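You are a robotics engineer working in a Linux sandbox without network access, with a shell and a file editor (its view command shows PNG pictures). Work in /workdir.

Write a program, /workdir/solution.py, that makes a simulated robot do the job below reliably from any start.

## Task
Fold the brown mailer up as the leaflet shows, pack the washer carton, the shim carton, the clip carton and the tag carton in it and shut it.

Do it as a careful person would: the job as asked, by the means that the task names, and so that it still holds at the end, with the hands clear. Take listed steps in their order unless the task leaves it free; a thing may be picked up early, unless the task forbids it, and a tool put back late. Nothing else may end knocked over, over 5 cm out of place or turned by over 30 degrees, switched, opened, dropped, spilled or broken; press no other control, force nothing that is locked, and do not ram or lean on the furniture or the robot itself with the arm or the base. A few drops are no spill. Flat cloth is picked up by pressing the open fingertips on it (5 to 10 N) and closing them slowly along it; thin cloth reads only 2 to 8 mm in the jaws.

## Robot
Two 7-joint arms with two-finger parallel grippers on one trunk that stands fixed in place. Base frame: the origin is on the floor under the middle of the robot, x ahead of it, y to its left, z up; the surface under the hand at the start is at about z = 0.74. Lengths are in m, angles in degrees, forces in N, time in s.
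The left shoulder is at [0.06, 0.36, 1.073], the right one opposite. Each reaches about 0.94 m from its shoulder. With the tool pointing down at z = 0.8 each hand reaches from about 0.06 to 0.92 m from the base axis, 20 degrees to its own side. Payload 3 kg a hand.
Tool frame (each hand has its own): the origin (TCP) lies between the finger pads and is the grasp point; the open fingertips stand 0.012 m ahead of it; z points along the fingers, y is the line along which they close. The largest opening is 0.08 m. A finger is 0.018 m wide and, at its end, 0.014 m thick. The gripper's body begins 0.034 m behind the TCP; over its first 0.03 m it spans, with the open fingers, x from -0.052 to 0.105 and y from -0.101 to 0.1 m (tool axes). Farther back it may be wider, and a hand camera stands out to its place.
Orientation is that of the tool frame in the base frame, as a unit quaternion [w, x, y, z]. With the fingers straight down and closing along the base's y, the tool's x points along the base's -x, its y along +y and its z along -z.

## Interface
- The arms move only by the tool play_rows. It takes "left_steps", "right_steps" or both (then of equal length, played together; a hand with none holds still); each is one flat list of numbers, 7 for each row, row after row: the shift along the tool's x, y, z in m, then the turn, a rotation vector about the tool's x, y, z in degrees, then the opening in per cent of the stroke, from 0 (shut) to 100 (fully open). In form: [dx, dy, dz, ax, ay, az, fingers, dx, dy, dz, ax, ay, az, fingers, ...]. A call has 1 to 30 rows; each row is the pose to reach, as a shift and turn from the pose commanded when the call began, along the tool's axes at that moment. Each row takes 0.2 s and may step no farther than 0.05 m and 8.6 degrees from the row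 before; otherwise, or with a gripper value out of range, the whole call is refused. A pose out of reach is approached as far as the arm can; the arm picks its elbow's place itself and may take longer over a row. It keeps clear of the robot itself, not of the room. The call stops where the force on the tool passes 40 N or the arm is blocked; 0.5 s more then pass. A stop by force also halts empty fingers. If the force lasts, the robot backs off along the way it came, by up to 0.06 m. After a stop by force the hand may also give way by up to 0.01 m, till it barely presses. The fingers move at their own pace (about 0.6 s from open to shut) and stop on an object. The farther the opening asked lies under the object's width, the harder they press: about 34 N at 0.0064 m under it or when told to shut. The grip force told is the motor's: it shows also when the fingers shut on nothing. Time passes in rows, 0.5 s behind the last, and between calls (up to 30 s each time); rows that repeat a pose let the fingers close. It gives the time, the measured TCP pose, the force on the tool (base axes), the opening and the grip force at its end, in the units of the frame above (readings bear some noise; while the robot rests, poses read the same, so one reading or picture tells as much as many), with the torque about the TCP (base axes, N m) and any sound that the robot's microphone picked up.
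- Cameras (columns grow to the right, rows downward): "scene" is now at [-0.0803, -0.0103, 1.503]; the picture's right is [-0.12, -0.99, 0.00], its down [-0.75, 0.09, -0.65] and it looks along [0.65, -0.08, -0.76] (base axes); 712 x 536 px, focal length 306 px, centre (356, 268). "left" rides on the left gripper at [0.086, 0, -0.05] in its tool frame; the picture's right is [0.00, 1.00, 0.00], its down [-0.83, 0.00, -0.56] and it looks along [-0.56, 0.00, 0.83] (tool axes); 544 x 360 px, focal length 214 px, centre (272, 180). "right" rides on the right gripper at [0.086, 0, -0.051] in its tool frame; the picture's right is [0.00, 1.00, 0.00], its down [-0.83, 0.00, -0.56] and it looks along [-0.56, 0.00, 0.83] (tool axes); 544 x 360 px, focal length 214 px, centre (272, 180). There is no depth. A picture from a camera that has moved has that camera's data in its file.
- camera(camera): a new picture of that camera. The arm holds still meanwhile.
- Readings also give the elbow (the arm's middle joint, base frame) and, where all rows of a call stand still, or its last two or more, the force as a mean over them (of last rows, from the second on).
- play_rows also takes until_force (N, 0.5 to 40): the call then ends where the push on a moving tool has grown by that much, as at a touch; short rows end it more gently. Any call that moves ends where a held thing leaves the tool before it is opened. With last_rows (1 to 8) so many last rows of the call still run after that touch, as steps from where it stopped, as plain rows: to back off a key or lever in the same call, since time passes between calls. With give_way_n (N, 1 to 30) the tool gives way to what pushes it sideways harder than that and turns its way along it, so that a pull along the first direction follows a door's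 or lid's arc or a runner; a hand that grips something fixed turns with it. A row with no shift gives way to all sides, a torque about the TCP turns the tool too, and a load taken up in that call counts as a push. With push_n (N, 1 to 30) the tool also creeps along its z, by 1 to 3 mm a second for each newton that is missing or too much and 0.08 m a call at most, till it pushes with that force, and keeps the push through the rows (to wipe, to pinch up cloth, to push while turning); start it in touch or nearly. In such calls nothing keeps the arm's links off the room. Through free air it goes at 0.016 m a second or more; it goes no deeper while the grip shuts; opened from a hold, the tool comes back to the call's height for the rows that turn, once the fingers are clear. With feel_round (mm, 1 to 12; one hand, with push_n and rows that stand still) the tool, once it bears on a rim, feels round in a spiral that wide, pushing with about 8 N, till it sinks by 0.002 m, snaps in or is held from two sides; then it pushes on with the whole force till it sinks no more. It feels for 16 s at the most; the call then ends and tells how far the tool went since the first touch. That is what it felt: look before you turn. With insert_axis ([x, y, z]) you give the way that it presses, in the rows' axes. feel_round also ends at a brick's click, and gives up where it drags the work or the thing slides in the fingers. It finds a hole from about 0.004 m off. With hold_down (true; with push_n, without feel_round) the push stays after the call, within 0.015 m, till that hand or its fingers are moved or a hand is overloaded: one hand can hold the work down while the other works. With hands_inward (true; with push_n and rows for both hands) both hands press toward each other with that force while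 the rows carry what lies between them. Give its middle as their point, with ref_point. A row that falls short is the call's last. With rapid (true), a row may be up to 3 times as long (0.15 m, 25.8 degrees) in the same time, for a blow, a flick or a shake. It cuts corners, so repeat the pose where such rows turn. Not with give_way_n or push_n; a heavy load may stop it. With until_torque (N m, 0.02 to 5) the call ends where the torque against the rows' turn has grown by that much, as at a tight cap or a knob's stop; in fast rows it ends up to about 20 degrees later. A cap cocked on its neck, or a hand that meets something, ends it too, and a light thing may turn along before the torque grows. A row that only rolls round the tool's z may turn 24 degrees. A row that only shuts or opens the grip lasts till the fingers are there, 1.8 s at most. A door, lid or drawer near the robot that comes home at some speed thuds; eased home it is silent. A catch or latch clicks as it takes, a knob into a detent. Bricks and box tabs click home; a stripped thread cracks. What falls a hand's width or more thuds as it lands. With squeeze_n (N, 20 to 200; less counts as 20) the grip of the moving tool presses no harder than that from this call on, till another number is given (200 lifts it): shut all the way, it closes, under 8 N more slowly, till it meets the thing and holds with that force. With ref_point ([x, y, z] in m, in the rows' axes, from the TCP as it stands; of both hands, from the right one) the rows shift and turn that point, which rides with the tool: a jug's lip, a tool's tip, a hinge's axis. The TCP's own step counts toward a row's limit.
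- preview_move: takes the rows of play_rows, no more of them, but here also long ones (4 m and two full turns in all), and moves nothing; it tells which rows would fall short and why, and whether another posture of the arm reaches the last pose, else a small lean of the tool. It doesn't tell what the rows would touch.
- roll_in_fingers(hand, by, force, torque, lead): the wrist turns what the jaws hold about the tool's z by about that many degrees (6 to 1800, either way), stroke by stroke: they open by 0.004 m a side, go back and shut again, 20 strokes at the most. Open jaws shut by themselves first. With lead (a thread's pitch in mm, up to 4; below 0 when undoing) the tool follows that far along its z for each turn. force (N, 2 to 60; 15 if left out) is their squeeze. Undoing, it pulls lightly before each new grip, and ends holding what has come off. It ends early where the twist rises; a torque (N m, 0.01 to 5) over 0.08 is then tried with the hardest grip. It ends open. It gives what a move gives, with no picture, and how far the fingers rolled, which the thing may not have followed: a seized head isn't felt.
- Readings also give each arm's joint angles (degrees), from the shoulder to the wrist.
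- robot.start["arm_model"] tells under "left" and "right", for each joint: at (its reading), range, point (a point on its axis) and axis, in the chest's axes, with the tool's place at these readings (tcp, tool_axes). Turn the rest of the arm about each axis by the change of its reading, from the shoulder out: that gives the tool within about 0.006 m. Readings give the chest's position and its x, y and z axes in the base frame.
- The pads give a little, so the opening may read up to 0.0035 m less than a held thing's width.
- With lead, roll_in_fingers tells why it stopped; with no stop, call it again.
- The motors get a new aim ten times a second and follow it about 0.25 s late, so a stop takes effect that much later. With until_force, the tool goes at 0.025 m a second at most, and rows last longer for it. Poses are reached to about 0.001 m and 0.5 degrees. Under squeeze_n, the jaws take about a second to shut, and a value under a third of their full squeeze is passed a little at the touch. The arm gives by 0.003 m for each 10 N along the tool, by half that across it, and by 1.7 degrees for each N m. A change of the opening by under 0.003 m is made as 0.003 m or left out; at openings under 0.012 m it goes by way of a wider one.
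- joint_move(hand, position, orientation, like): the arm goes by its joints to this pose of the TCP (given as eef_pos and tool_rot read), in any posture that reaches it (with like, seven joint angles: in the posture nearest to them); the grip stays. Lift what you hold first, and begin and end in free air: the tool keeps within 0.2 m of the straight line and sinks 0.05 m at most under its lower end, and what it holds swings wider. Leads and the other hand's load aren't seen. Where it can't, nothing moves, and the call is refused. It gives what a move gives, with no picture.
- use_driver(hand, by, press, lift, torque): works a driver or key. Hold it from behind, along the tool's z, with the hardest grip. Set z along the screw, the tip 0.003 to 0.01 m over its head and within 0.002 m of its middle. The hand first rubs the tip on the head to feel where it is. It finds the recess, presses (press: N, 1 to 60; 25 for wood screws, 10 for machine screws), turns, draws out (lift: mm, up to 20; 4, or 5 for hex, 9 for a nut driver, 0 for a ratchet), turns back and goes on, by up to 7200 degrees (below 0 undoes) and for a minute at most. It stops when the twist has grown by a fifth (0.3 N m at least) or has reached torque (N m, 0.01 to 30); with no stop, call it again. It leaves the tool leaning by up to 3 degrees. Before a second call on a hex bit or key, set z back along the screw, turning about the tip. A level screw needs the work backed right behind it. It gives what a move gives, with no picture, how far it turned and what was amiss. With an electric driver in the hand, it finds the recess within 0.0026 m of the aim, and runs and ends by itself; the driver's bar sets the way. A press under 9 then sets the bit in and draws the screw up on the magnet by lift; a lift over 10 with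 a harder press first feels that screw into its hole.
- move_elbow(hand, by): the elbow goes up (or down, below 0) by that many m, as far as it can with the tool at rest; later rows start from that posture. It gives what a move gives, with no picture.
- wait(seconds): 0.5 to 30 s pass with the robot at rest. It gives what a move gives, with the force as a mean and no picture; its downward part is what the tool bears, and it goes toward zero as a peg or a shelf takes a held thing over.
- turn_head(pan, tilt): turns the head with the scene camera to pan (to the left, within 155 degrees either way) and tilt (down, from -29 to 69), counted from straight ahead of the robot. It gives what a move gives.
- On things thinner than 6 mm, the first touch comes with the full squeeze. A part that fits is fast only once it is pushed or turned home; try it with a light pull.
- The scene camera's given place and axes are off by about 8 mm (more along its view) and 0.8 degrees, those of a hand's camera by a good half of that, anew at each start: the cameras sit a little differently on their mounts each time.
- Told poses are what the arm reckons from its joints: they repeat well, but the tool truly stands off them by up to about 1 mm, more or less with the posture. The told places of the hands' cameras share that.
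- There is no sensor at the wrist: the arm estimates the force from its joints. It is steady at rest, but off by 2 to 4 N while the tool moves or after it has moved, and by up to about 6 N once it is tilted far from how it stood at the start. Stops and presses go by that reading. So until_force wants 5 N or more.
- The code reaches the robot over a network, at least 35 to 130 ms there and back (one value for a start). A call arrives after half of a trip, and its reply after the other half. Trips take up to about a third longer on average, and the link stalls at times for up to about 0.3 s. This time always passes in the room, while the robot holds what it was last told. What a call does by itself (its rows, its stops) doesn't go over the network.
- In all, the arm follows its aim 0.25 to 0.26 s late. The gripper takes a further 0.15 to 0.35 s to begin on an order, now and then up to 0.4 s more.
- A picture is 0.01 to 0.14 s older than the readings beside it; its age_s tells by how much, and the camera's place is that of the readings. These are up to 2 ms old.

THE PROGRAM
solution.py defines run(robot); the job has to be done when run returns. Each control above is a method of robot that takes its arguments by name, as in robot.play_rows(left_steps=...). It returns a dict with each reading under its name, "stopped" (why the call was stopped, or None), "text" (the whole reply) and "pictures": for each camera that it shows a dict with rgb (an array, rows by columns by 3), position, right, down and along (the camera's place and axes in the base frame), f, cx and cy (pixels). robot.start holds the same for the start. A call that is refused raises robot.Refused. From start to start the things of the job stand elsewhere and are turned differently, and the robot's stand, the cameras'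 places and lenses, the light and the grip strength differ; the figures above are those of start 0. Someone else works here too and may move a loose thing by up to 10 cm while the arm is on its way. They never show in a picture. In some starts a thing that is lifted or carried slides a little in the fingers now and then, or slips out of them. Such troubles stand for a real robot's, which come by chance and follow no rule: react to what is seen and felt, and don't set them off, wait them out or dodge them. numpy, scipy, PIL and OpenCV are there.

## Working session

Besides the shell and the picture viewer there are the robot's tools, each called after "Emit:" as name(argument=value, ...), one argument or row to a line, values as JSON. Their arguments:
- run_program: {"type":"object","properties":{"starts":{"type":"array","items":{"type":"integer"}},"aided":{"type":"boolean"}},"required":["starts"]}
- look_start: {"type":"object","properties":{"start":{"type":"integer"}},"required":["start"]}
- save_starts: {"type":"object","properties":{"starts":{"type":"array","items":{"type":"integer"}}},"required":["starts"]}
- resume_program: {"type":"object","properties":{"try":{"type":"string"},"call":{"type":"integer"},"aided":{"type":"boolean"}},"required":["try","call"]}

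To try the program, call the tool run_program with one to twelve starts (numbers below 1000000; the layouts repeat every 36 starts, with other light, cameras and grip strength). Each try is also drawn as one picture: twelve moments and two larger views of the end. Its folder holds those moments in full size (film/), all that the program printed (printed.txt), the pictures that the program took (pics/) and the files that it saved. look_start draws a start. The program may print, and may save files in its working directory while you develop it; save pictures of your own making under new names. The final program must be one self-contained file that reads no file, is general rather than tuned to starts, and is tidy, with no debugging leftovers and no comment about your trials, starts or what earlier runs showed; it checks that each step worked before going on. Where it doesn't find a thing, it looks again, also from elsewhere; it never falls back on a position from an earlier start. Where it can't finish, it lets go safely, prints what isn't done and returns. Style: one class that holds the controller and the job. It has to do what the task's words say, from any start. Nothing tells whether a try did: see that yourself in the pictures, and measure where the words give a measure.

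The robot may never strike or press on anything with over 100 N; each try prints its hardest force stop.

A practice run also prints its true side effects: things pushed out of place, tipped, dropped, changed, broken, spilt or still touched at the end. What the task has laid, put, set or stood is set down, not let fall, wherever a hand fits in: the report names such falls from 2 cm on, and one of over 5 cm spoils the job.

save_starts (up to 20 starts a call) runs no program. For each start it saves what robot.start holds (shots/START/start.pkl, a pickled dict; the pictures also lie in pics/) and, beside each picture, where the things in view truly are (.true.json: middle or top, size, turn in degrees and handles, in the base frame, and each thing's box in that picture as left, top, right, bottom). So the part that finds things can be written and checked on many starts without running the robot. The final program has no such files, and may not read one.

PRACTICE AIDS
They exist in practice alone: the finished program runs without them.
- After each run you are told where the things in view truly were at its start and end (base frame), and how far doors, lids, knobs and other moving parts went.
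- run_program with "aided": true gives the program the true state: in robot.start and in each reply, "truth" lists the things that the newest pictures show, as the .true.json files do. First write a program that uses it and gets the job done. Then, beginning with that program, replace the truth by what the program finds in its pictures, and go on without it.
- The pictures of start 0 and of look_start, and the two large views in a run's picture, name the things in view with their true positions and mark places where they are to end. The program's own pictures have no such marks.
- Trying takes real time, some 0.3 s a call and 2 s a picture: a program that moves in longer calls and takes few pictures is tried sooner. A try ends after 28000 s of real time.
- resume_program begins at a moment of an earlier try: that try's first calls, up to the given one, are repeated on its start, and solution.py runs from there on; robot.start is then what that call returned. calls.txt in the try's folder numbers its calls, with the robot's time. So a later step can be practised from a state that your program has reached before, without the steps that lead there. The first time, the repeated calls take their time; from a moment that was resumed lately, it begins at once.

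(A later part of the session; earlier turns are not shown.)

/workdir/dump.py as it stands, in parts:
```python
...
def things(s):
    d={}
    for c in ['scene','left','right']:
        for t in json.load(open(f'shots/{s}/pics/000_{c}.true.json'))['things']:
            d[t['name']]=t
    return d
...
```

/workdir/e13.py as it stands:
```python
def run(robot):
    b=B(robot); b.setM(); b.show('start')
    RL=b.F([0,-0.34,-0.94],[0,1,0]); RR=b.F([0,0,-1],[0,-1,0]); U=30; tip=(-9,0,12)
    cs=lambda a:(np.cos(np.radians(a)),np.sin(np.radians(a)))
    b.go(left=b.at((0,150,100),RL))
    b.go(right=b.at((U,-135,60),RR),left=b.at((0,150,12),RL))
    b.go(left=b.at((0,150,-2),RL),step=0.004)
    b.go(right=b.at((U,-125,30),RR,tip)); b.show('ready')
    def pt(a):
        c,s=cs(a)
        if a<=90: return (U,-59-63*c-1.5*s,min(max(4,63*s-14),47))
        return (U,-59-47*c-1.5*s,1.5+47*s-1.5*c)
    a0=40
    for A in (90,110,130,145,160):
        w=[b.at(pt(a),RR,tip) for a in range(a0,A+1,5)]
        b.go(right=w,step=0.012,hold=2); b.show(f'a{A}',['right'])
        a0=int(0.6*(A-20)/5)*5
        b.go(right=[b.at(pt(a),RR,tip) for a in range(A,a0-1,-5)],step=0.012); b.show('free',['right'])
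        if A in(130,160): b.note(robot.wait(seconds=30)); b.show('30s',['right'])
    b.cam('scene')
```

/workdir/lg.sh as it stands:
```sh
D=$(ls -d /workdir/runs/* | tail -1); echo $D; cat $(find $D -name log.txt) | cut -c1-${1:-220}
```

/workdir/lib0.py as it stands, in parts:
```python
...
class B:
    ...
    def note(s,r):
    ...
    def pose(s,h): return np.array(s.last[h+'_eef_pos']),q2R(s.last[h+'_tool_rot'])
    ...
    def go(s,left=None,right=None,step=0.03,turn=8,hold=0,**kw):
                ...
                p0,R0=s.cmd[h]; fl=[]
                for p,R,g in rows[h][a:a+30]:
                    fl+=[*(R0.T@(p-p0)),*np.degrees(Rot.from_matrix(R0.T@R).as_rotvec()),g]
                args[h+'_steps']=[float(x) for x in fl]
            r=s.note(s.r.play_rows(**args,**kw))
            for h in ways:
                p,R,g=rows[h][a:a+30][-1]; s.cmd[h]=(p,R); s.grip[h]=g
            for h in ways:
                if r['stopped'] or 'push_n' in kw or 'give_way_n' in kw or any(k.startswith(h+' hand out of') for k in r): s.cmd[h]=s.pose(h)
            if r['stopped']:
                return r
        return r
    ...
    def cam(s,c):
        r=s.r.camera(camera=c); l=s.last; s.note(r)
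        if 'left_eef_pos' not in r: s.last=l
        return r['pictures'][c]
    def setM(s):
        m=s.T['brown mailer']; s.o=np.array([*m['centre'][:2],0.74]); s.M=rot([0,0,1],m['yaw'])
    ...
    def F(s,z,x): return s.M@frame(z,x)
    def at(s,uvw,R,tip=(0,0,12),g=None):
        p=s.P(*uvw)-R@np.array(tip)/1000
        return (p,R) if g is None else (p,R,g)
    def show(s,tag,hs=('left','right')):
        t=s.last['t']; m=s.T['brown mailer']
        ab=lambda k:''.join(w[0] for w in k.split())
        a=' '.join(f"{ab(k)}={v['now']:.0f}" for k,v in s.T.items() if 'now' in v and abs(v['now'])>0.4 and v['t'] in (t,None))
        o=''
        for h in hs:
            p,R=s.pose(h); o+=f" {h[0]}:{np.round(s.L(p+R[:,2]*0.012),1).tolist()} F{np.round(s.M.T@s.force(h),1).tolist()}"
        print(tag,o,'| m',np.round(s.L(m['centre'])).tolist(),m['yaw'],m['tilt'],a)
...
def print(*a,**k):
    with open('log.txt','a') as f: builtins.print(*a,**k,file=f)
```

```bash
cd /workdir && sh lg.sh 200; ls runs; ls runs/$(ls runs | tail -1)
```

```text
/workdir/runs/018_start0
start  l:[9.8, 50.8, 149.9] F[2.6, 0.4, 1.5] r:[31.2, -127.9, 150.0] F[-0.2, 0.3, 1.0] | m [0.0, 0.0, 2.0] -81.0 0 fw=45
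   note: {'left hand OOR': 'row 3 (row 3: the arm is stretched; short by 0.016 m and 0.0 degrees)'}
   note: {'left hand OOR': 'row 1 (row 1: the arm is stretched; short by 0.019 m and 0.0 degrees)'}
   note: {'left hand OOR': 'row 4 (row 4: the arm is stretched; short by 0.005 m and 0.0 degrees)'}
ready  l:[0.9, 115.3, 99.5] F[3.2, -1.0, 0.5] r:[30.3, -129.4, 97.3] F[1.2, 2.0, -0.2] | m [0.0, 0.0, 2.0] -81.0 0 fw=45
a90  r:[30.0, -64.9, 113.7] F[-0.8, 0.3, 0.4] | m [0.0, 0.0, 2.0] -81.0 0 fw=45
free  r:[30.5, -112.3, 94.0] F[-0.6, 0.2, 1.8] | m [0.0, 0.0, 2.0] -81.0 0 fw=45
a110  r:[30.1, -48.2, 112.7] F[1.6, 1.2, -0.3] | m [0.0, 0.0, 2.0] -81.0 0 fw=45
free  r:[30.4, -105.0, 101.3] F[0.0, 0.7, -0.4] | m [0.0, 0.0, 2.0] -81.0 0 fw=45
a130  r:[30.2, -33.9, 105.5] F[-0.2, 0.6, 1.1] | m [0.0, 0.0, 2.0] -81.0 0 fw=45
free  r:[30.1, -91.1, 110.4] F[-0.3, 1.8, 1.1] | m [0.0, 0.0, 2.0] -81.0 0 fw=45
30s  r:[30.2, -90.8, 110.4] F[0.1, 1.9, 1.1] | m [0.0, 0.0, 2.0] -81.0 0 fw=45
a145  r:[29.8, -25.4, 96.6] F[1.4, -0.3, 0.8] | m [0.0, 0.0, 2.0] -81.0 0 fw=45
free  r:[30.4, -80.6, 113.9] F[-0.8, 2.9, -0.3] | m [0.0, 0.0, 2.0] -81.0 0 fw=45
a160  r:[30.1, -19.4, 85.7] F[-1.0, 1.4, -0.7] | m [0.0, 0.0, 2.0] -81.0 0 fw=45
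free  r:[29.9, -75.4, 114.0] F[-1.6, 0.8, 1.2] | m [0.0, 0.0, 2.0] -81.0 0 fw=45
30s  r:[30.2, -75.2, 113.8] F[-1.2, 0.4, 1.0] | m [0.0, 0.0, 2.0] -81.0 0 fw=45
003_start0
004_start0
005_start0
006_start0
007_start0
008_start0
009_start0
010_start33
011_start33
012_start33
013_start33
014_start33
015_start0
016_start0
017_start0
018_start0
calls.txt
film
film.png
log.txt
pics
printed.txt
solution.py
```

```bash
cd /workdir && python - <<'E'
s=open('lib0.py').read()
s=s.replace("any(k.startswith(h+' hand out of') for k in r): s.cmd[h]=s.pose(h)\n            if r['stopped']:","any(' hand out of' in k for k in r): s.cmd[h]=s.pose(h)\n            if r['stopped'] or any(' hand out of' in k for k in r):")
open('lib0.py','w').write(s)
s=open('e13.py').read()
s=s.replace("RL=b.F([0,-0.34,-0.94],[0,1,0])","RL=b.F([0,0,-1],[0,1,0])").replace("RR=b.F([0,0,-1],[0,-1,0])","RR=b.F([0,0.2,-1],[0,-1,0])")
open('e13.py','w').write(s)
E
cat lib0.py e13.py > solution.py; cat kin.py; cat runs/017_start0/calls.txt | tail -30
```

```text
import numpy as np
from scipy.spatial.transform import Rotation as Rot
DH=[(0,0,0),(0,0,-90),(0,.316,90),(.0825,0,90),(-.0825,.384,-90),(0,0,90),(.088,0,90)]
LO=np.array([-164,-99,-164,6,-164,-33,-209.]); HI=np.array([164,99,164,174,164,179,119.])
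def toq(h,j):
    s=-1 if h=='left' else 1; j=np.asarray(j,float)
    return np.radians([s*j[0],j[1],s*j[2],-j[3],s*j[4],180-j[5],s*j[6]+45])
def fk(h,j):
    q=toq(h,j); T=np.eye(4); T[:3,3]=[0.06,0.36 if h=='left' else -0.36,1.073]; out=[]
    for (a,d,al),t in zip(DH,q):
        ca,sa=np.cos(np.radians(al)),np.sin(np.radians(al)); c,s=np.cos(t),np.sin(t)
        T=T@np.array([[c,-s,0,a],[s*ca,c*ca,-sa,-d*sa],[s*sa,c*sa,ca,d*ca],[0,0,0,1]]); out.append(T)
    c,s=np.cos(np.radians(135)),np.sin(np.radians(135))
    out.append(T@np.array([[c,-s,0,0],[s,c,0,0],[0,0,1,0.207],[0,0,0,1]])); return out
if __name__=='__main__':
    np.set_printoptions(precision=4,suppress=True)
    print(fk('left',[15.8,12.3,3.9,112.6,-1.0,55.2,20.1])[-1]); print(fk('right',[12.8,30.4,11.9,85.2,7.4,96.0,23.6])[-1],fk('right',[12.8,30.4,11.9,85.2,7.4,96.0,23.6])[3][:3,3])
39 49.8 s play_rows
40 50.5 s play_rows
41 51.7 s play_rows
42 53.1 s play_rows
43 55.3 s play_rows
44 56.2 s play_rows
45 59.2 s play_rows
46 60.3 s play_rows
47 61.3 s play_rows
48 64.2 s play_rows
49 66.7 s play_rows
50 70.3 s play_rows
51 71.0 s play_rows
52 91.6 s wait
53 94.9 s play_rows
54 95.7 s play_rows
55 98.2 s play_rows
56 99.0 s play_rows
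57 100.7 s play_rows
58 101.5 s play_rows
59 132.0 s wait
60 132.0 s camera
61 133.6 s play_rows
62 136.7 s play_rows
63 138.9 s play_rows
64 138.9 s camera
65 140.7 s play_rows
66 140.7 s camera
67 142.5 s play_rows
68 142.5 s camera
```

Emit:
resume_program(
  try="017_start0",
  call=61,
  aided=true,
)

```text
start 0: the program ran to its end; ended at 227 s after 17 calls; force stops 6, the hardest at 54 N; side effects: mailer front is still touched; mailer lid is still touched; mailer right front ear is still touched; picture: runs/019_start0/film.png
truly, at the start (base frame, m): brown mailer middle [0.487, -0.1, 0.741], turned -85.0 degrees; washer carton middle [0.525, 0.219, 0.749], turned -28.0 degrees; brown mailer inside top [0.491, -0.099, 0.743], turned -85.0 degrees; shim carton middle [0.692, 0.153, 0.749], turned -98.0 degrees; clip carton middle [0.646, -0.391, 0.749], turned -133.0 degrees; tag carton middle [0.691, -0.298, 0.749], turned -19.0 degrees; brown mailer right inner wall middle [0.505, -0.298, 0.741], turned to 0.0 degrees (shut 90.0, open 0.0); brown mailer right wall top middle [0.502, -0.264, 0.741], turned to 0.0 degrees (shut 90.0, open 0.0); brown mailer right outer wall middle [0.499, -0.229, 0.741], turned to -0.0 degrees (shut 90.0, open 0.0); brown mailer right front ear middle [0.409, -0.228, 0.741], turned to -0.0 degrees (shut 90.0, open 0.0); brown mailer left lid wing middle [0.657, 0.026, 0.741], turned to 0.0 degrees (shut 90.0, open 0.0); brown mailer right back ear middle [0.587, -0.212, 0.741], turned to 0.0 degrees (shut 90.0, open 0.0); brown mailer left back ear middle [0.565, 0.029, 0.741], turned to 0.0 degrees (shut 90.0, open 0.0); knurled nut middle [0.488, -0.465, 0.749], turned -90.0 degrees; brown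 mailer left inner wall middle [0.469, 0.099, 0.741], turned to 0.0 degrees (shut 90.0, open 0.0); brown mailer left wall top middle [0.472, 0.065, 0.741], turned to 0.0 degrees (shut 90.0, open 0.0)
truly, at the end (base frame, m): brown mailer middle [0.564, -0.085, 0.761], turned -82.0 degrees; washer carton middle [0.525, 0.219, 0.749], turned -28.0 degrees; brown mailer inside top [0.568, -0.084, 0.761], turned -82.0 degrees; shim carton middle [0.692, 0.153, 0.749], turned -98.0 degrees; clip carton middle [0.646, -0.391, 0.749], turned -133.0 degrees; brown mailer lid middle [0.738, -0.059, 0.741], turned to 0.6 degrees (shut 90.0, open 0.0); brown mailer front wall middle [0.509, -0.093, 0.811], turned to 72.8 degrees (shut 90.0, open 0.0); brown mailer back wall middle [0.651, -0.072, 0.742], turned to 18.0 degrees (shut 90.0, open 0.0); brown mailer right front ear middle [0.528, -0.213, 0.81], turned to 1.2 degrees (shut 90.0, open 0.0); brown mailer left lid wing middle [0.723, 0.05, 0.742], turned to 0.1 degrees (shut 90.0, open 0.0); brown mailer right outer wall middle [0.583, -0.213, 0.761], turned to 0.6 degrees (shut 90.0, open 0.0); brown mailer right back ear middle [0.667, -0.192, 0.742], turned to 0.2 degrees (shut 90.0, open 0.0); brown mailer left back ear middle [0.631, 0.048, 0.742], turned to 0.0 degrees (shut 90.0, open 0.0); brown mailer right wall top middle [0.588, -0.248, 0.762], turned to -0.1 degrees (shut 90.0, open 0.0); brown mailer left front ear middle [0.492, 0.027, 0.81], turned to -0.1 degrees (shut 90.0, open 0.0); brown mailer left outer wall middle [0.545, 0.044, 0.761], turned to 0.6 degrees (shut 90.0, open 0.0)
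truly, parts that move: brown mailer right inner wall turns from 90 (shut) to 0 (open) degrees: 0 at the start, 0 to 0 on the way, 0 at the end; brown mailer right wall top turns from 90 (shut) to 0 (open) degrees: 0 at the start, -0.1 to 0 on the way, -0.1 at the end; brown mailer right outer wall turns from 90 (shut) to 0 (open) degrees: -0 at the start, -0.1 to 0.6 on the way, 0.6 at the end; brown mailer right front ear turns from 90 (shut) to 0 (open) degrees: -0 at the start, -0.1 to 1.2 on the way, 1.2 at the end; brown mailer left lid wing turns from 90 (shut) to 0 (open) degrees: 0 at the start, 0 to 0.1 on the way, 0.1 at the end; brown mailer right back ear turns from 90 (shut) to 0 (open) degrees: 0 at the start, 0 to 0.2 on the way, 0.2 at the end; brown mailer left back ear turns from 90 (shut) to 0 (open) degrees: 0 at the start, 0 to 0 on the way, 0 at the end; brown mailer left inner wall turns from 90 (shut) to 0 (open) degrees: 0 at the start, 0 to 0 on the way, 0 at the end
```

```bash
cd /workdir && sh lg.sh 200
```

```text
/workdir/runs/019_start0
start  l:[9.8, 50.8, 149.9] F[2.6, 0.4, 1.5] r:[31.2, -127.9, 150.0] F[-0.2, 0.3, 1.0] | m [0.0, 0.0, 2.0] -81.0 0 fw=45
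ready  l:[1.6, 150.6, 2.9] F[-3.2, -1.9, 11.5] r:[29.2, -134.7, 28.0] F[-0.3, 1.1, -0.4] | m [0.0, 1.0, 2.0] -81.0 0 fw=45
a90  r:[29.1, -70.6, 45.0] F[-0.3, -1.7, 1.2] | m [0.0, 2.0, 16.0] -81.0 9 fw=72 bw=5 l=4
free  r:[29.2, -117.7, 24.9] F[0.6, 0.9, 3.3] | m [0.0, 1.0, 2.0] -81.0 0 fw=45
a110  r:[29.4, -58.6, 44.3] F[0.8, -15.4, 6.5] | m [-0.0, 5.0, 29.0] -81.0 22 fw=68 bw=18 rfe=1 l=4
free  r:[28.7, -110.2, 32.5] F[-0.1, 0.7, -1.3] | m [0.0, 1.0, 5.0] -81.0 4 fw=45 bw=3 rfe=1
   note: {'stopped in row 17 (right hand)': 'the force on the tool passed its limit at 50 N (the readings are from after the stop); the commanded pose is now the measured one'}
a130  r:[29.3, -57.1, 42.5] F[0.2, -4.6, 1.1] | m [-1.0, 6.0, 28.0] -81.0 24 fw=67 bw=22 rfe=1 l=2 row=0
   note: {'stopped in row 3 (right hand)': 'the force on the tool passed its limit at 54 N (the readings are from after the stop); the commanded pose is now the measured one'}
free  r:[28.8, -57.1, 39.7] F[1.4, -5.4, 2.4] | m [-1.0, 6.0, 27.0] -81.0 23 fw=68 bw=22 rfe=1 l=2 row=1
30s  r:[28.8, -56.8, 39.7] F[1.0, -5.3, 2.3] | m [-1.0, 6.0, 27.0] -81.0 23 fw=68 bw=22 rfe=1 l=2 row=1
   note: {'stopped in row 16 (right hand)': 'the force on the tool passed its limit at 49 N (the readings are from after the stop); the commanded pose is now the measured one'}
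a145  r:[29.3, -59.4, 44.1] F[-1.5, -7.3, 3.1] | m [-1.0, 5.0, 25.0] -81.0 22 fw=69 bw=20 rfe=1 l=1 row=1
   note: {'stopped in row 3 (right hand)': 'the force on the tool passed its limit at 45 N (the readings are from after the stop); the commanded pose is now the measured one'}
free  r:[28.6, -61.1, 39.3] F[-1.2, -4.2, 3.3] | m [-2.0, 4.0, 22.0] -81.0 20 fw=72 bw=19 rfe=1 l=1 row=1
   note: {'stopped in row 13 (right hand)': 'the force on the tool passed its limit at 52 N (the readings are from after the stop); the commanded pose is now the measured one'}
a160  r:[29.5, -60.3, 42.9] F[-0.4, -6.0, 2.6] | m [-3.0, 6.0, 24.0] -81.0 21 fw=70 bw=19 rfe=1 l=2 row=1
   note: {'stopped in row 3 (right hand)': 'the force on the tool passed its limit at 44 N (the readings are from after the stop); the commanded pose is now the measured one'}
free  r:[29.1, -62.0, 36.8] F[-0.4, -5.7, 2.1] | m [-3.0, 5.0, 21.0] -82.0 18 fw=73 bw=18 rfe=1 l=0 row=1
30s  r:[29.1, -61.7, 36.8] F[-0.2, -5.5, 2.1] | m [-3.0, 5.0, 21.0] -82.0 19 fw=73 bw=18 rfe=1 l=1 row=1
```

```bash
cd /workdir
cat > e14.py <<'E'
def run(robot):
    b=B(robot); b.setM(); b.show('start')
    cs=lambda a:(np.cos(np.radians(a)),np.sin(np.radians(a)))
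    RL=b.F([0,0,-1],[-1,0,0])
    b.go(left=b.at((-200,0,150),RL,g=100))
    U=30
    def pin(a,ta,d,g):
        c,s=cs(a); C,S=cs(ta)
        return b.at((U,-59-d*c,1.5+d*s),b.F([0,C,-S],[1,0,0]),(0,0,0),g)
    b.go(right=[pin(80,80,130,40),pin(55,68,90,40),pin(45,68,54,40)]); b.show('fork',['right'])
    b.go(right=[pin(68,68,56,0)],step=0.006,hold=4); b.show('pinched',['right']); print(b.last['right_gripper_width'],b.last['right_grasp_force'])
    a0=68
    for A in (90,110,128):
        b.go(right=[pin(a,a,57,0) for a in np.linspace(a0,A,8)],hold=2); b.show(f'a{A}',['right']); print(b.last['right_wrist_torque'])
        a0=max(68,0.67*(A-16))
        b.go(right=[pin(a,a,57,0) for a in np.linspace(A,a0,8)])
        b.go(right=pin(a0,a0,57,50),hold=3); b.show('free',['right'])
        b.go(right=pin(a0,a0,57,0),hold=4)
    b.go(right=pin(a0,a0,57,50),hold=3)
    b.go(right=pin(a0,a0,110,50))
    b.setM()
    RR=b.F([0,0.1,-1],[0,-1,0]); tip=(-9,0,12); U=20
    b.go(left=b.at((-150,0,12),RL),right=b.at((U,-125,110),RR,tip,0))
    b.go(left=b.at((-150,0,-4),RL),step=0.004)
    b.go(right=b.at((U,-100,40),RR,tip)); b.show('ready')
    def pt(a):
        c,s=cs(a)
        if a<=90: return (U,-59-63*c-1.5*s,min(max(4,63*s-14),47))
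        return (U,-59-47*c-1.5*s,1.5+47*s-1.5*c)
    a0=65
    for A in (135,150,165,178):
        b.go(right=[b.at(pt(a),RR,tip) for a in [*range(a0,A,5),A]],step=0.012,hold=2); b.show(f'a{A}',['right'])
        a0=65
        b.go(right=[b.at(pt(a),RR,tip) for a in range(A,a0-1,-5)],step=0.012); b.show('free',['right'])
        if A in(150,178): b.note(robot.wait(seconds=30)); b.show('30s',['right'])
    b.cam('scene')
E
cat lib0.py e14.py > solution.py
```

```text
(no output)
```

Emit:
resume_program(
  try="017_start0",
  call=61,
  aided=true,
)

```text
start 0: the program ran to its end; ended at 275 s after 31 calls; force stops 3, the hardest at 46 N; side effects: mailer front is still touched; mailer left side is still touched; mailer left front ear is still touched; picture: runs/020_start0/film.png
truly, at the start (base frame, m): brown mailer middle [0.487, -0.1, 0.741], turned -85.0 degrees; washer carton middle [0.525, 0.219, 0.749], turned -28.0 degrees; brown mailer inside top [0.491, -0.099, 0.743], turned -85.0 degrees; shim carton middle [0.692, 0.153, 0.749], turned -98.0 degrees; clip carton middle [0.646, -0.391, 0.749], turned -133.0 degrees; tag carton middle [0.691, -0.298, 0.749], turned -19.0 degrees; brown mailer right inner wall middle [0.505, -0.298, 0.741], turned to 0.0 degrees (shut 90.0, open 0.0); brown mailer right wall top middle [0.502, -0.264, 0.741], turned to 0.0 degrees (shut 90.0, open 0.0); brown mailer right outer wall middle [0.499, -0.229, 0.741], turned to -0.0 degrees (shut 90.0, open 0.0); brown mailer right front ear middle [0.409, -0.228, 0.741], turned to -0.0 degrees (shut 90.0, open 0.0); brown mailer left lid wing middle [0.657, 0.026, 0.741], turned to 0.0 degrees (shut 90.0, open 0.0); brown mailer right back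 ear middle [0.587, -0.212, 0.741], turned to 0.0 degrees (shut 90.0, open 0.0); brown mailer left back ear middle [0.565, 0.029, 0.741], turned to 0.0 degrees (shut 90.0, open 0.0); knurled nut middle [0.488, -0.465, 0.749], turned -90.0 degrees; brown mailer left inner wall middle [0.469, 0.099, 0.741], turned to 0.0 degrees (shut 90.0, open 0.0); brown mailer left wall top middle [0.472, 0.065, 0.741], turned to 0.0 degrees (shut 90.0, open 0.0)
truly, at the end (base frame, m): brown mailer middle [0.561, -0.089, 0.741], turned -80.0 degrees; washer carton middle [0.525, 0.219, 0.749], turned -28.0 degrees; brown mailer inside top [0.565, -0.088, 0.743], turned -80.0 degrees; shim carton middle [0.692, 0.153, 0.749], turned -98.0 degrees; clip carton middle [0.646, -0.391, 0.749], turned -133.0 degrees; tag carton middle [0.691, -0.298, 0.749], turned -19.0 degrees; brown mailer left wall top middle [0.533, 0.074, 0.742], turned to 0.6 degrees (shut 90.0, open 0.0); brown mailer left outer wall middle [0.539, 0.039, 0.741], turned to -0.0 degrees (shut 90.0, open 0.0); brown mailer front wall middle [0.529, -0.094, 0.757], turned to 150.6 degrees (shut 90.0, open 0.0); brown mailer left inner wall middle [0.528, 0.108, 0.742], turned to 0.3 degrees (shut 90.0, open 0.0); brown mailer left front ear middle [0.5, 0.015, 0.773], turned to -47.5 degrees (shut 90.0, open 0.0); brown mailer left back ear middle [0.629, 0.046, 0.742], turned to 0.9 degrees (shut 90.0, open 0.0); brown mailer right front ear middle [0.539, -0.209, 0.771], turned to -39.0 degrees (shut 90.0, open 0.0); brown mailer right outer wall middle [0.582, -0.217, 0.742], turned to 0.1 degrees (shut 90.0, open 0.0); brown mailer back wall middle [0.65, -0.074, 0.741], turned to -0.0 degrees (shut 90.0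, open 0.0); brown mailer right wall top middle [0.588, -0.251, 0.742], turned to 0.0 degrees (shut 90.0, open 0.0)
truly, parts that move: brown mailer right inner wall turns from 90 (shut) to 0 (open) degrees: 0 at the start, 0 to 0 on the way, -0 at the end; brown mailer right wall top turns from 90 (shut) to 0 (open) degrees: 0 at the start, -0.1 to 0.1 on the way, 0 at the end; brown mailer right outer wall turns from 90 (shut) to 0 (open) degrees: -0 at the start, -0 to 0.4 on the way, 0.1 at the end; brown mailer right front ear turns from 90 (shut) to 0 (open) degrees: -0 at the start, -42 to -0 on the way, -39 at the end; brown mailer left lid wing turns from 90 (shut) to 0 (open) degrees: 0 at the start, 0 to 0.8 on the way, 0.8 at the end; brown mailer right back ear turns from 90 (shut) to 0 (open) degrees: 0 at the start, 0 to 0.4 on the way, 0.4 at the end; brown mailer left back ear turns from 90 (shut) to 0 (open) degrees: 0 at the start, 0 to 1 on the way, 0.9 at the end; brown mailer left inner wall turns from 90 (shut) to 0 (open) degrees: 0 at the start, 0 to 0.4 on the way, 0.3 at the end
```

```bash
cd /workdir && sh lg.sh 200
```

```text
/workdir/runs/020_start0
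start  l:[9.8, 50.8, 149.9] F[2.6, 0.4, 1.5] r:[31.2, -127.9, 150.0] F[-0.2, 0.3, 1.0] | m [0.0, 0.0, 2.0] -81.0 0 fw=45
fork  r:[29.5, -93.7, 27.9] F[0.0, 0.3, 1.4] | m [0.0, 0.0, 2.0] -81.0 0 fw=45
pinched  r:[29.2, -76.0, 41.9] F[-0.5, 0.1, 0.7] | m [-1.0, -1.0, 3.0] -81.0 1 fw=66 bw=2
0.0027 34.1
a90  r:[29.3, -59.6, 45.5] F[0.2, -0.9, 2.9] | m [0.0, 1.0, 3.0] -81.0 2 fw=87 bw=2
[0.1, -0.25, -0.04]
free  r:[29.6, -75.8, 43.0] F[0.1, 0.8, 2.3] | m [-1.0, 1.0, 2.0] -81.0 0 fw=50
a110  r:[28.8, -44.6, 44.0] F[0.6, -2.3, 1.2] | m [-2.0, 1.0, 3.0] -81.0 2 fw=108 bw=2
[0.15, -0.27, -0.34]
free  r:[29.9, -76.2, 43.3] F[-0.0, -0.2, 1.5] | m [-1.0, -1.0, 2.0] -81.0 0 fw=55
a128  r:[29.2, -31.7, 36.8] F[-2.1, -1.6, 1.3] | m [-1.0, 1.0, 2.0] -81.0 0 fw=127
[-0.09, -0.34, -0.15]
free  r:[29.2, -70.7, 45.0] F[-1.5, 0.6, 2.4] | m [-1.0, 0.0, 1.0] -81.0 0 fw=65
ready  l:[-149.0, 0.7, 2.9] F[-4.9, -3.0, 18.6] r:[19.1, -108.9, 38.9] F[-1.0, 1.1, 1.2] | m [0.0, 1.0, 2.0] -81.0 0 fw=64
a135  r:[19.6, -36.1, 35.7] F[0.8, -0.7, 2.6] | m [1.0, 1.0, 1.0] -80.0 0 fw=134 lbe=1 lfe=-46 lwt=1
free  r:[19.5, -96.0, 42.2] F[0.5, 0.8, 1.0] | m [1.0, 1.0, 2.0] -80.0 0 fw=109 lbe=1 lfe=-45 lwt=1 llw=1
a150  r:[19.4, -30.5, 29.2] F[2.1, -11.0, 11.6] | m [1.0, 1.0, 1.0] -80.0 0 fw=144 rfe=-12 lbe=1 lfe=-46 lwt=1
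free  r:[19.6, -96.4, 41.8] F[0.4, 1.7, 1.1] | m [1.0, 1.0, 2.0] -80.0 0 fw=118 rfe=-3 lbe=1 lfe=-46 lwt=1 llw=1
30s  r:[19.4, -96.4, 41.8] F[0.2, 1.8, 1.5] | m [2.0, 1.0, 2.0] -80.0 0 fw=110 rfe=-3 lbe=1 lfe=-45 lwt=1 llw=1
   note: {'stopped in row 22 (right hand)': 'the force on the tool passed its limit at 41 N (the readings are from after the stop); the commanded pose is now the measured one'}
a165  r:[18.2, -27.9, 28.2] F[0.6, -3.5, 5.1] | m [1.0, 1.0, 1.0] -80.0 0 fw=147 rfe=-22 lbe=1 lfe=-48 lwt=1
free  r:[20.5, -96.9, 41.8] F[0.8, 1.1, 0.6] | m [1.0, 1.0, 2.0] -80.0 0 fw=122 rfe=-11 lbe=1 lfe=-46 lwt=1 llw=1
   note: {'stopped in row 23 (right hand)': 'the force on the tool passed its limit at 45 N (the readings are from after the stop); the commanded pose is now the measured one'}
a178  r:[20.3, -28.3, 25.6] F[-0.1, -3.3, 4.9] | m [1.0, 1.0, 1.0] -80.0 0 fw=149 rfe=-30 lbe=1 lfe=-47 lwt=1
   note: {'stopped in row 3 (right hand)': 'the force on the tool passed its limit at 46 N (the readings are from after the stop); the commanded pose is now the measured one'}
free  r:[20.1, -26.7, 23.5] F[0.2, -3.4, 6.6] | m [1.0, 1.0, 1.0] -80.0 0 fw=152 rfe=-42 lbe=1 lfe=-48 lwt=1
30s  r:[20.1, -27.4, 24.5] F[-1.3, -1.2, 5.5] | m [1.0, 1.0, 1.0] -80.0 0 fw=151 rfe=-39 lbe=1 lfe=-48 lwt=1
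```

```bash
cd /workdir
cat > e15.py <<'E'
def run(robot):
    b=B(robot); b.setM(); b.show('start')
    cs=lambda a:(np.cos(np.radians(a)),np.sin(np.radians(a)))
    RL=b.F([0,0,-1],[-1,0,0])
    b.go(left=b.at((-300,0,200),RL,g=100))
    U=30
    def pin(a,ta,d,g):
        c,s=cs(a); C,S=cs(ta)
        return b.at((U,-59-d*c,1.5+d*s),b.F([0,C,-S],[1,0,0]),(0,0,0),g)
    b.go(right=[pin(80,80,130,40),pin(55,68,90,40),pin(45,68,54,40)])
    b.go(right=[pin(68,68,56,0)],step=0.006,hold=4)
    a0=68
    for A,T in ((128,0),(128,0),(128,0),(128,10),(128,30),(128,60),(128,120)):
        b.go(right=[pin(a,a,57,0) for a in np.linspace(a0,A,8)],hold=2); b.show(f'a{A} T{T}',[]); print(b.last['right_wrist_torque'])
        for i in range((T+29)//30): b.note(robot.wait(seconds=min(T,30)))
        print(b.last['right_wrist_torque'])
        a0=90
        b.go(right=[pin(a,a,57,0) for a in np.linspace(A,a0,6)])
        b.go(right=pin(a0,a0,57,100),hold=3); b.show('free',[])
        if T in (30,120):
            for i in range(2): b.note(robot.wait(seconds=30)); b.show('30s',[])
        b.go(right=pin(a0,a0,57,0),hold=4)
    b.go(right=pin(a0,a0,57,100),hold=3)
    b.go(right=pin(a0,a0,110,100))
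E
cat lib0.py e15.py > solution.py
```

```text
(no output)
```

Emit:
resume_program(
  try="017_start0",
  call=61,
  aided=true,
)

```text
start 0: the program ran to its end; ended at 557 s after 45 calls; force stops 0; side effects: none; picture: runs/021_start0/film.png
truly, at the start (base frame, m): brown mailer middle [0.487, -0.1, 0.741], turned -85.0 degrees; washer carton middle [0.525, 0.219, 0.749], turned -28.0 degrees; brown mailer inside top [0.491, -0.099, 0.743], turned -85.0 degrees; shim carton middle [0.692, 0.153, 0.749], turned -98.0 degrees; clip carton middle [0.646, -0.391, 0.749], turned -133.0 degrees; tag carton middle [0.691, -0.298, 0.749], turned -19.0 degrees; brown mailer right inner wall middle [0.505, -0.298, 0.741], turned to 0.0 degrees (shut 90.0, open 0.0); brown mailer right wall top middle [0.502, -0.264, 0.741], turned to 0.0 degrees (shut 90.0, open 0.0); brown mailer right outer wall middle [0.499, -0.229, 0.741], turned to -0.0 degrees (shut 90.0, open 0.0); brown mailer right front ear middle [0.409, -0.228, 0.741], turned to -0.0 degrees (shut 90.0, open 0.0); brown mailer left lid wing middle [0.657, 0.026, 0.741], turned to 0.0 degrees (shut 90.0, open 0.0); brown mailer right back ear middle [0.587, -0.212, 0.741], turned to 0.0 degrees (shut 90.0, open 0.0); brown mailer left back ear middle [0.565, 0.029, 0.741], turned to 0.0 degrees (shut 90.0, open 0.0); knurled nut middle [0.488, -0.465, 0.749], turned -90.0 degrees; brown mailer left inner wall middle [0.469, 0.099, 0.741], turned to 0.0 degrees (shut 90.0, open 0.0); brown mailer left wall top middle [0.472, 0.065, 0.741], turned to 0.0 degrees (shut 90.0, open 0.0)
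truly, at the end (base frame, m): brown mailer middle [0.561, -0.09, 0.741], turned -81.0 degrees; washer carton middle [0.525, 0.219, 0.749], turned -28.0 degrees; brown mailer inside top [0.565, -0.09, 0.743], turned -81.0 degrees; shim carton middle [0.692, 0.153, 0.749], turned -98.0 degrees; clip carton middle [0.646, -0.391, 0.749], turned -133.0 degrees; tag carton middle [0.691, -0.298, 0.749], turned -19.0 degrees; brown mailer front wall middle [0.495, -0.101, 0.772], turned to 75.6 degrees (shut 90.0, open 0.0); brown mailer right front ear middle [0.514, -0.22, 0.771], turned to -0.0 degrees (shut 90.0, open 0.0); brown mailer right outer wall middle [0.581, -0.219, 0.742], turned to 0.1 degrees (shut 90.0, open 0.0); brown mailer left front ear middle [0.476, 0.019, 0.771], turned to -0.0 degrees (shut 90.0, open 0.0); brown mailer right wall top middle [0.586, -0.253, 0.742], turned to -0.1 degrees (shut 90.0, open 0.0); brown mailer back wall middle [0.65, -0.076, 0.741], turned to -0.0 degrees (shut 90.0, open 0.0); brown mailer left outer wall middle [0.54, 0.038, 0.742], turned to 0.0 degrees (shut 90.0, open 0.0); brown mailer right back ear middle [0.668, -0.196, 0.742], turned to 0.2 degrees (shut 90.0, open 0.0); brown mailer right inner wall middle [0.592, -0.287, 0.742], turned to -0.1 degrees (shut 90.0, open 0.0); brown mailer left wall top middle [0.535, 0.072, 0.742], turned to 0.3 degrees (shut 90.0, open 0.0)
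truly, parts that move: brown mailer right inner wall turns from 90 (shut) to 0 (open) degrees: 0 at the start, -0.1 to 0 on the way, -0.1 at the end; brown mailer right wall top turns from 90 (shut) to 0 (open) degrees: 0 at the start, -0.1 to 0 on the way, -0.1 at the end; brown mailer right outer wall turns from 90 (shut) to 0 (open) degrees: -0 at the start, -0 to 0.3 on the way, 0.1 at the end; brown mailer right front ear turns from 90 (shut) to 0 (open) degrees: -0 at the start, -0.1 to -0 on the way, -0 at the end; brown mailer left lid wing turns from 90 (shut) to 0 (open) degrees: 0 at the start, 0 to 0 on the way, 0 at the end; brown mailer right back ear turns from 90 (shut) to 0 (open) degrees: 0 at the start, 0 to 0.2 on the way, 0.2 at the end; brown mailer left back ear turns from 90 (shut) to 0 (open) degrees: 0 at the start, 0 to 0.3 on the way, 0.3 at the end; brown mailer left inner wall turns from 90 (shut) to 0 (open) degrees: 0 at the start, 0 to 0.4 on the way, 0.4 at the end
```

```bash
cd /workdir && sh lg.sh 200
```

```text
/workdir/runs/021_start0
start  l:[9.8, 50.8, 149.9] F[2.6, 0.4, 1.5] r:[31.2, -127.9, 150.0] F[-0.2, 0.3, 1.0] | m [0.0, 0.0, 2.0] -81.0 0 fw=45
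a128 T0  | m [-1.0, 1.0, 3.0] -81.0 2 fw=126 bw=2
[-0.23, -0.27, -0.12]
[-0.23, -0.27, -0.12]
free  | m [0.0, 1.0, 2.0] -81.0 0 fw=65
a128 T0  | m [0.0, 1.0, 1.0] -81.0 0 fw=127
[0.25, -0.1, -0.4]
[0.25, -0.1, -0.4]
free  | m [0.0, 1.0, 1.0] -81.0 0 fw=69
a128 T0  | m [0.0, 0.0, 1.0] -81.0 0 fw=127
[-0.04, -0.11, -0.12]
[-0.04, -0.11, -0.12]
free  | m [0.0, 1.0, 1.0] -81.0 0 fw=71
a128 T10  | m [0.0, 0.0, 1.0] -81.0 0 fw=127
[0.42, -0.19, -0.08]
[0.45, -0.19, -0.11]
free  | m [0.0, 0.0, 2.0] -81.0 0 fw=75
a128 T30  | m [0.0, 1.0, 1.0] -81.0 0 fw=128
[0.35, -0.21, -0.09]
[0.39, -0.19, -0.13]
free  | m [0.0, 0.0, 1.0] -81.0 0 fw=76
30s  | m [0.0, 0.0, 1.0] -81.0 0 fw=76
30s  | m [0.0, 0.0, 1.0] -81.0 0 fw=76
a128 T60  | m [0.0, 0.0, 1.0] -81.0 0 fw=128
[0.0, -0.08, -0.2]
[-0.05, -0.11, -0.18]
free  | m [1.0, -0.0, 2.0] -81.0 0 fw=76
a128 T120  | m [1.0, 1.0, 1.0] -81.0 0 fw=127
[-0.09, -0.18, -0.19]
[-0.14, -0.21, -0.2]
free  | m [2.0, -0.0, 2.0] -81.0 0 fw=76
30s  | m [2.0, -0.0, 2.0] -81.0 0 fw=76
30s  | m [2.0, -0.0, 2.0] -81.0 0 fw=76
```

```bash
cd /workdir
cat dump.py; python - <<'E'
import sys; sys.path.insert(0,'/workdir')
from dump import things
T=things(0)
for k in (T.items() if isinstance(T,dict) else enumerate(T)): print(str(k)[:230])
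E
```

```text
import json,pickle,glob
import numpy as np
def things(s):
    d={}
    for c in ['scene','left','right']:
        for t in json.load(open(f'shots/{s}/pics/000_{c}.true.json'))['things']:
            d[t['name']]=t
    return d
if __name__=='__main__':
  for s in range(36):
    d=things(s); m=d.get('brown mailer')
    st=pickle.load(open(f'shots/{s}/start.pkl','rb'))
    print(s,m['centre'],m['size'],m['yaw'],d.get('brown mailer inside',{}).get('size'),st['chest position'],len(d))
    print('    ',[(k.split()[0],v['centre'][:2],v['yaw']) for k,v in d.items() if 'carton' in k],set(tuple(v['size']) for k,v in d.items() if 'carton' in k),[(k,v['centre'][:2]) for k,v in d.items() if 'carton' not in k and 'mailer' not in k])
('brown mailer', {'name': 'brown mailer', 'centre': [0.487, -0.1, 0.741], 'size': [0.196, 0.118, 0.003], 'yaw': -85.0, 'tilt': 0, 'foot_top_z': [0.74, 0.743], 'box': [333, 65, 490, 157]})
('washer carton', {'name': 'washer carton', 'centre': [0.525, 0.219, 0.749], 'size': [0.062, 0.036, 0.018], 'yaw': -28.0, 'tilt': 0, 'foot_top_z': [0.74, 0.758]})
('brown mailer inside', {'name': 'brown mailer inside', 'top': [0.491, -0.099, 0.743], 'size': [0.152, 0.091], 'yaw': -85.0})
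('shim carton', {'name': 'shim carton', 'centre': [0.692, 0.153, 0.749], 'size': [0.062, 0.036, 0.018], 'yaw': -98.0, 'tilt': 0, 'foot_top_z': [0.74, 0.758], 'box': [471, 208, 518, 229]})
('clip carton', {'name': 'clip carton', 'centre': [0.646, -0.391, 0.749], 'size': [0.062, 0.036, 0.018], 'yaw': -133.0, 'tilt': 0, 'foot_top_z': [0.74, 0.758], 'box': [201, 183, 240, 216]})
('tag carton', {'name': 'tag carton', 'centre': [0.691, -0.298, 0.749], 'size': [0.062, 0.036, 0.018], 'yaw': -19.0, 'tilt': 0, 'foot_top_z': [0.74, 0.758], 'box': [257, 202, 284, 233]})
('brown mailer right inner wall', {'name': 'brown mailer right inner wall', 'centre': [0.505, -0.298, 0.741], 'handles': [[0.507, -0.321, 0.741]], 'moves': 'turns', 'axis': [-1.0, -0.09, 0.0], 'pivot': [0.502, -0.267, 0.741], 'now
('brown mailer right wall top', {'name': 'brown mailer right wall top', 'centre': [0.502, -0.264, 0.741], 'moves': 'turns', 'axis': [-1.0, -0.09, 0.0], 'pivot': [0.501, -0.26, 0.741], 'now': 0.0, 'shut_open': [90.0, 0.0], 'box': [
('brown mailer right outer wall', {'name': 'brown mailer right outer wall', 'centre': [0.499, -0.229, 0.741], 'moves': 'turns', 'axis': [-1.0, -0.09, 0.0], 'pivot': [0.496, -0.198, 0.741], 'now': -0.0, 'shut_open': [90.0, 0.0], 'b
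('brown mailer right front ear', {'name': 'brown mailer right front ear', 'centre': [0.409, -0.228, 0.741], 'handles': [[0.415, -0.249, 0.741]], 'moves': 'turns', 'axis': [-1.0, -0.09, 0.0], 'pivot': [0.405, -0.202, 0.741], 'now':
('brown mailer left lid wing', {'name': 'brown mailer left lid wing', 'centre': [0.657, 0.026, 0.741], 'handles': [[0.667, 0.05, 0.741]], 'moves': 'turns', 'axis': [1.0, 0.09, 0.0], 'pivot': [0.656, 0.003, 0.741], 'now': 0.0, 'shu
('brown mailer right back ear', {'name': 'brown mailer right back ear', 'centre': [0.587, -0.212, 0.741], 'handles': [[0.585, -0.233, 0.741]], 'moves': 'turns', 'axis': [-1.0, -0.09, 0.0], 'pivot': [0.586, -0.186, 0.741], 'now': 0
('brown mailer left back ear', {'name': 'brown mailer left back ear', 'centre': [0.565, 0.029, 0.741], 'handles': [[0.559, 0.049, 0.741]], 'moves': 'turns', 'axis': [1.0, 0.09, 0.0], 'pivot': [0.569, 0.003, 0.741], 'now': 0.0, 'sh
('knurled nut', {'name': 'knurled nut', 'centre': [0.488, -0.465, 0.749], 'size': [0.034, 0.034, 0.018], 'yaw': -90.0, 'tilt': 0, 'foot_top_z': [0.74, 0.758], 'box': [143, 106, 170, 131]})
('brown mailer left inner wall', {'name': 'brown mailer left inner wall', 'centre': [0.469, 0.099, 0.741], 'handles': [[0.467, 0.122, 0.741]], 'moves': 'turns', 'axis': [1.0, 0.09, 0.0], 'pivot': [0.472, 0.068, 0.741], 'now': 0.0,
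('brown mailer left wall top', {'name': 'brown mailer left wall top', 'centre': [0.472, 0.065, 0.741], 'moves': 'turns', 'axis': [1.0, 0.09, 0.0], 'pivot': [0.473, 0.061, 0.741], 'now': 0.0, 'shut_open': [90.0, 0.0], 'box': [497, 
```

```bash
cd /workdir && cat > lay.py <<'E'
import numpy as np, cv2
from dump import things
H=[(0,-122),(95,-122),(124,-118),(149,-104),(149,-66),(145,-62),(161,-60),(230,-53),(230,53),(161,60),(145,62),(149,66),(149,104),(124,118),(87,122),(110,137),(125,153),(139,172),(139,209),(87,227),(82,237),(82,275),(62,291),(0,291)]
O=np.array(H+[(-u,v) for u,v in H[::-1]])/1000
S=260
def px(p): p=np.asarray(p); return np.int32(np.stack([(0.6-p[...,1])*S,(1.0-p[...,0])*S],-1))
def place(o,c,yaw):
    a=np.radians(yaw); return o@np.array([[np.cos(a),np.sin(a)],[-np.sin(a),np.cos(a)]])+c[:2]
tiles=[]
for s in range(36):
    im=np.full((int(.8*S),int(1.2*S),3),255,np.uint8); d=things(s); m=d['brown mailer']
    e=d['knurled nut']['centre'][0]-.138 if 'knurled nut' in d else .4
    cv2.line(im,tuple(map(int,px([e,.6]))),tuple(map(int,px([e,-.6]))),(255,100,0),1)
    cv2.fillPoly(im,[px(place(O,np.array(m['centre']),m['yaw']))],(110,160,200))
    cv2.polylines(im,[px(place(O,np.array([e+.03,0.02]),-90))],True,(0,0,0),1)
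    for k,v in d.items():
        if 'mailer' in k or 'size' not in v: continue
        c=v.get('centre',v.get('top')); a,b=v['size'][0]/2,v['size'][1]/2
        cv2.fillPoly(im,[px(place(np.array([[a,b],[a,-b],[-a,-b],[-a,b]]),np.array(c),v['yaw']))],(0,0,220) if 'carton' in k else (90,90,90))
    cv2.putText(im,str(s),(3,14),0,.5,(0,0,0)); cv2.rectangle(im,(0,0),(im.shape[1]-1,im.shape[0]-1),(180,180,180))
    tiles.append(im)
cv2.imwrite('m1.png',np.vstack([np.hstack(tiles[i*6:i*6+6]) for i in range(6)]))
E
python lay.py
```

```text
(no output)
```

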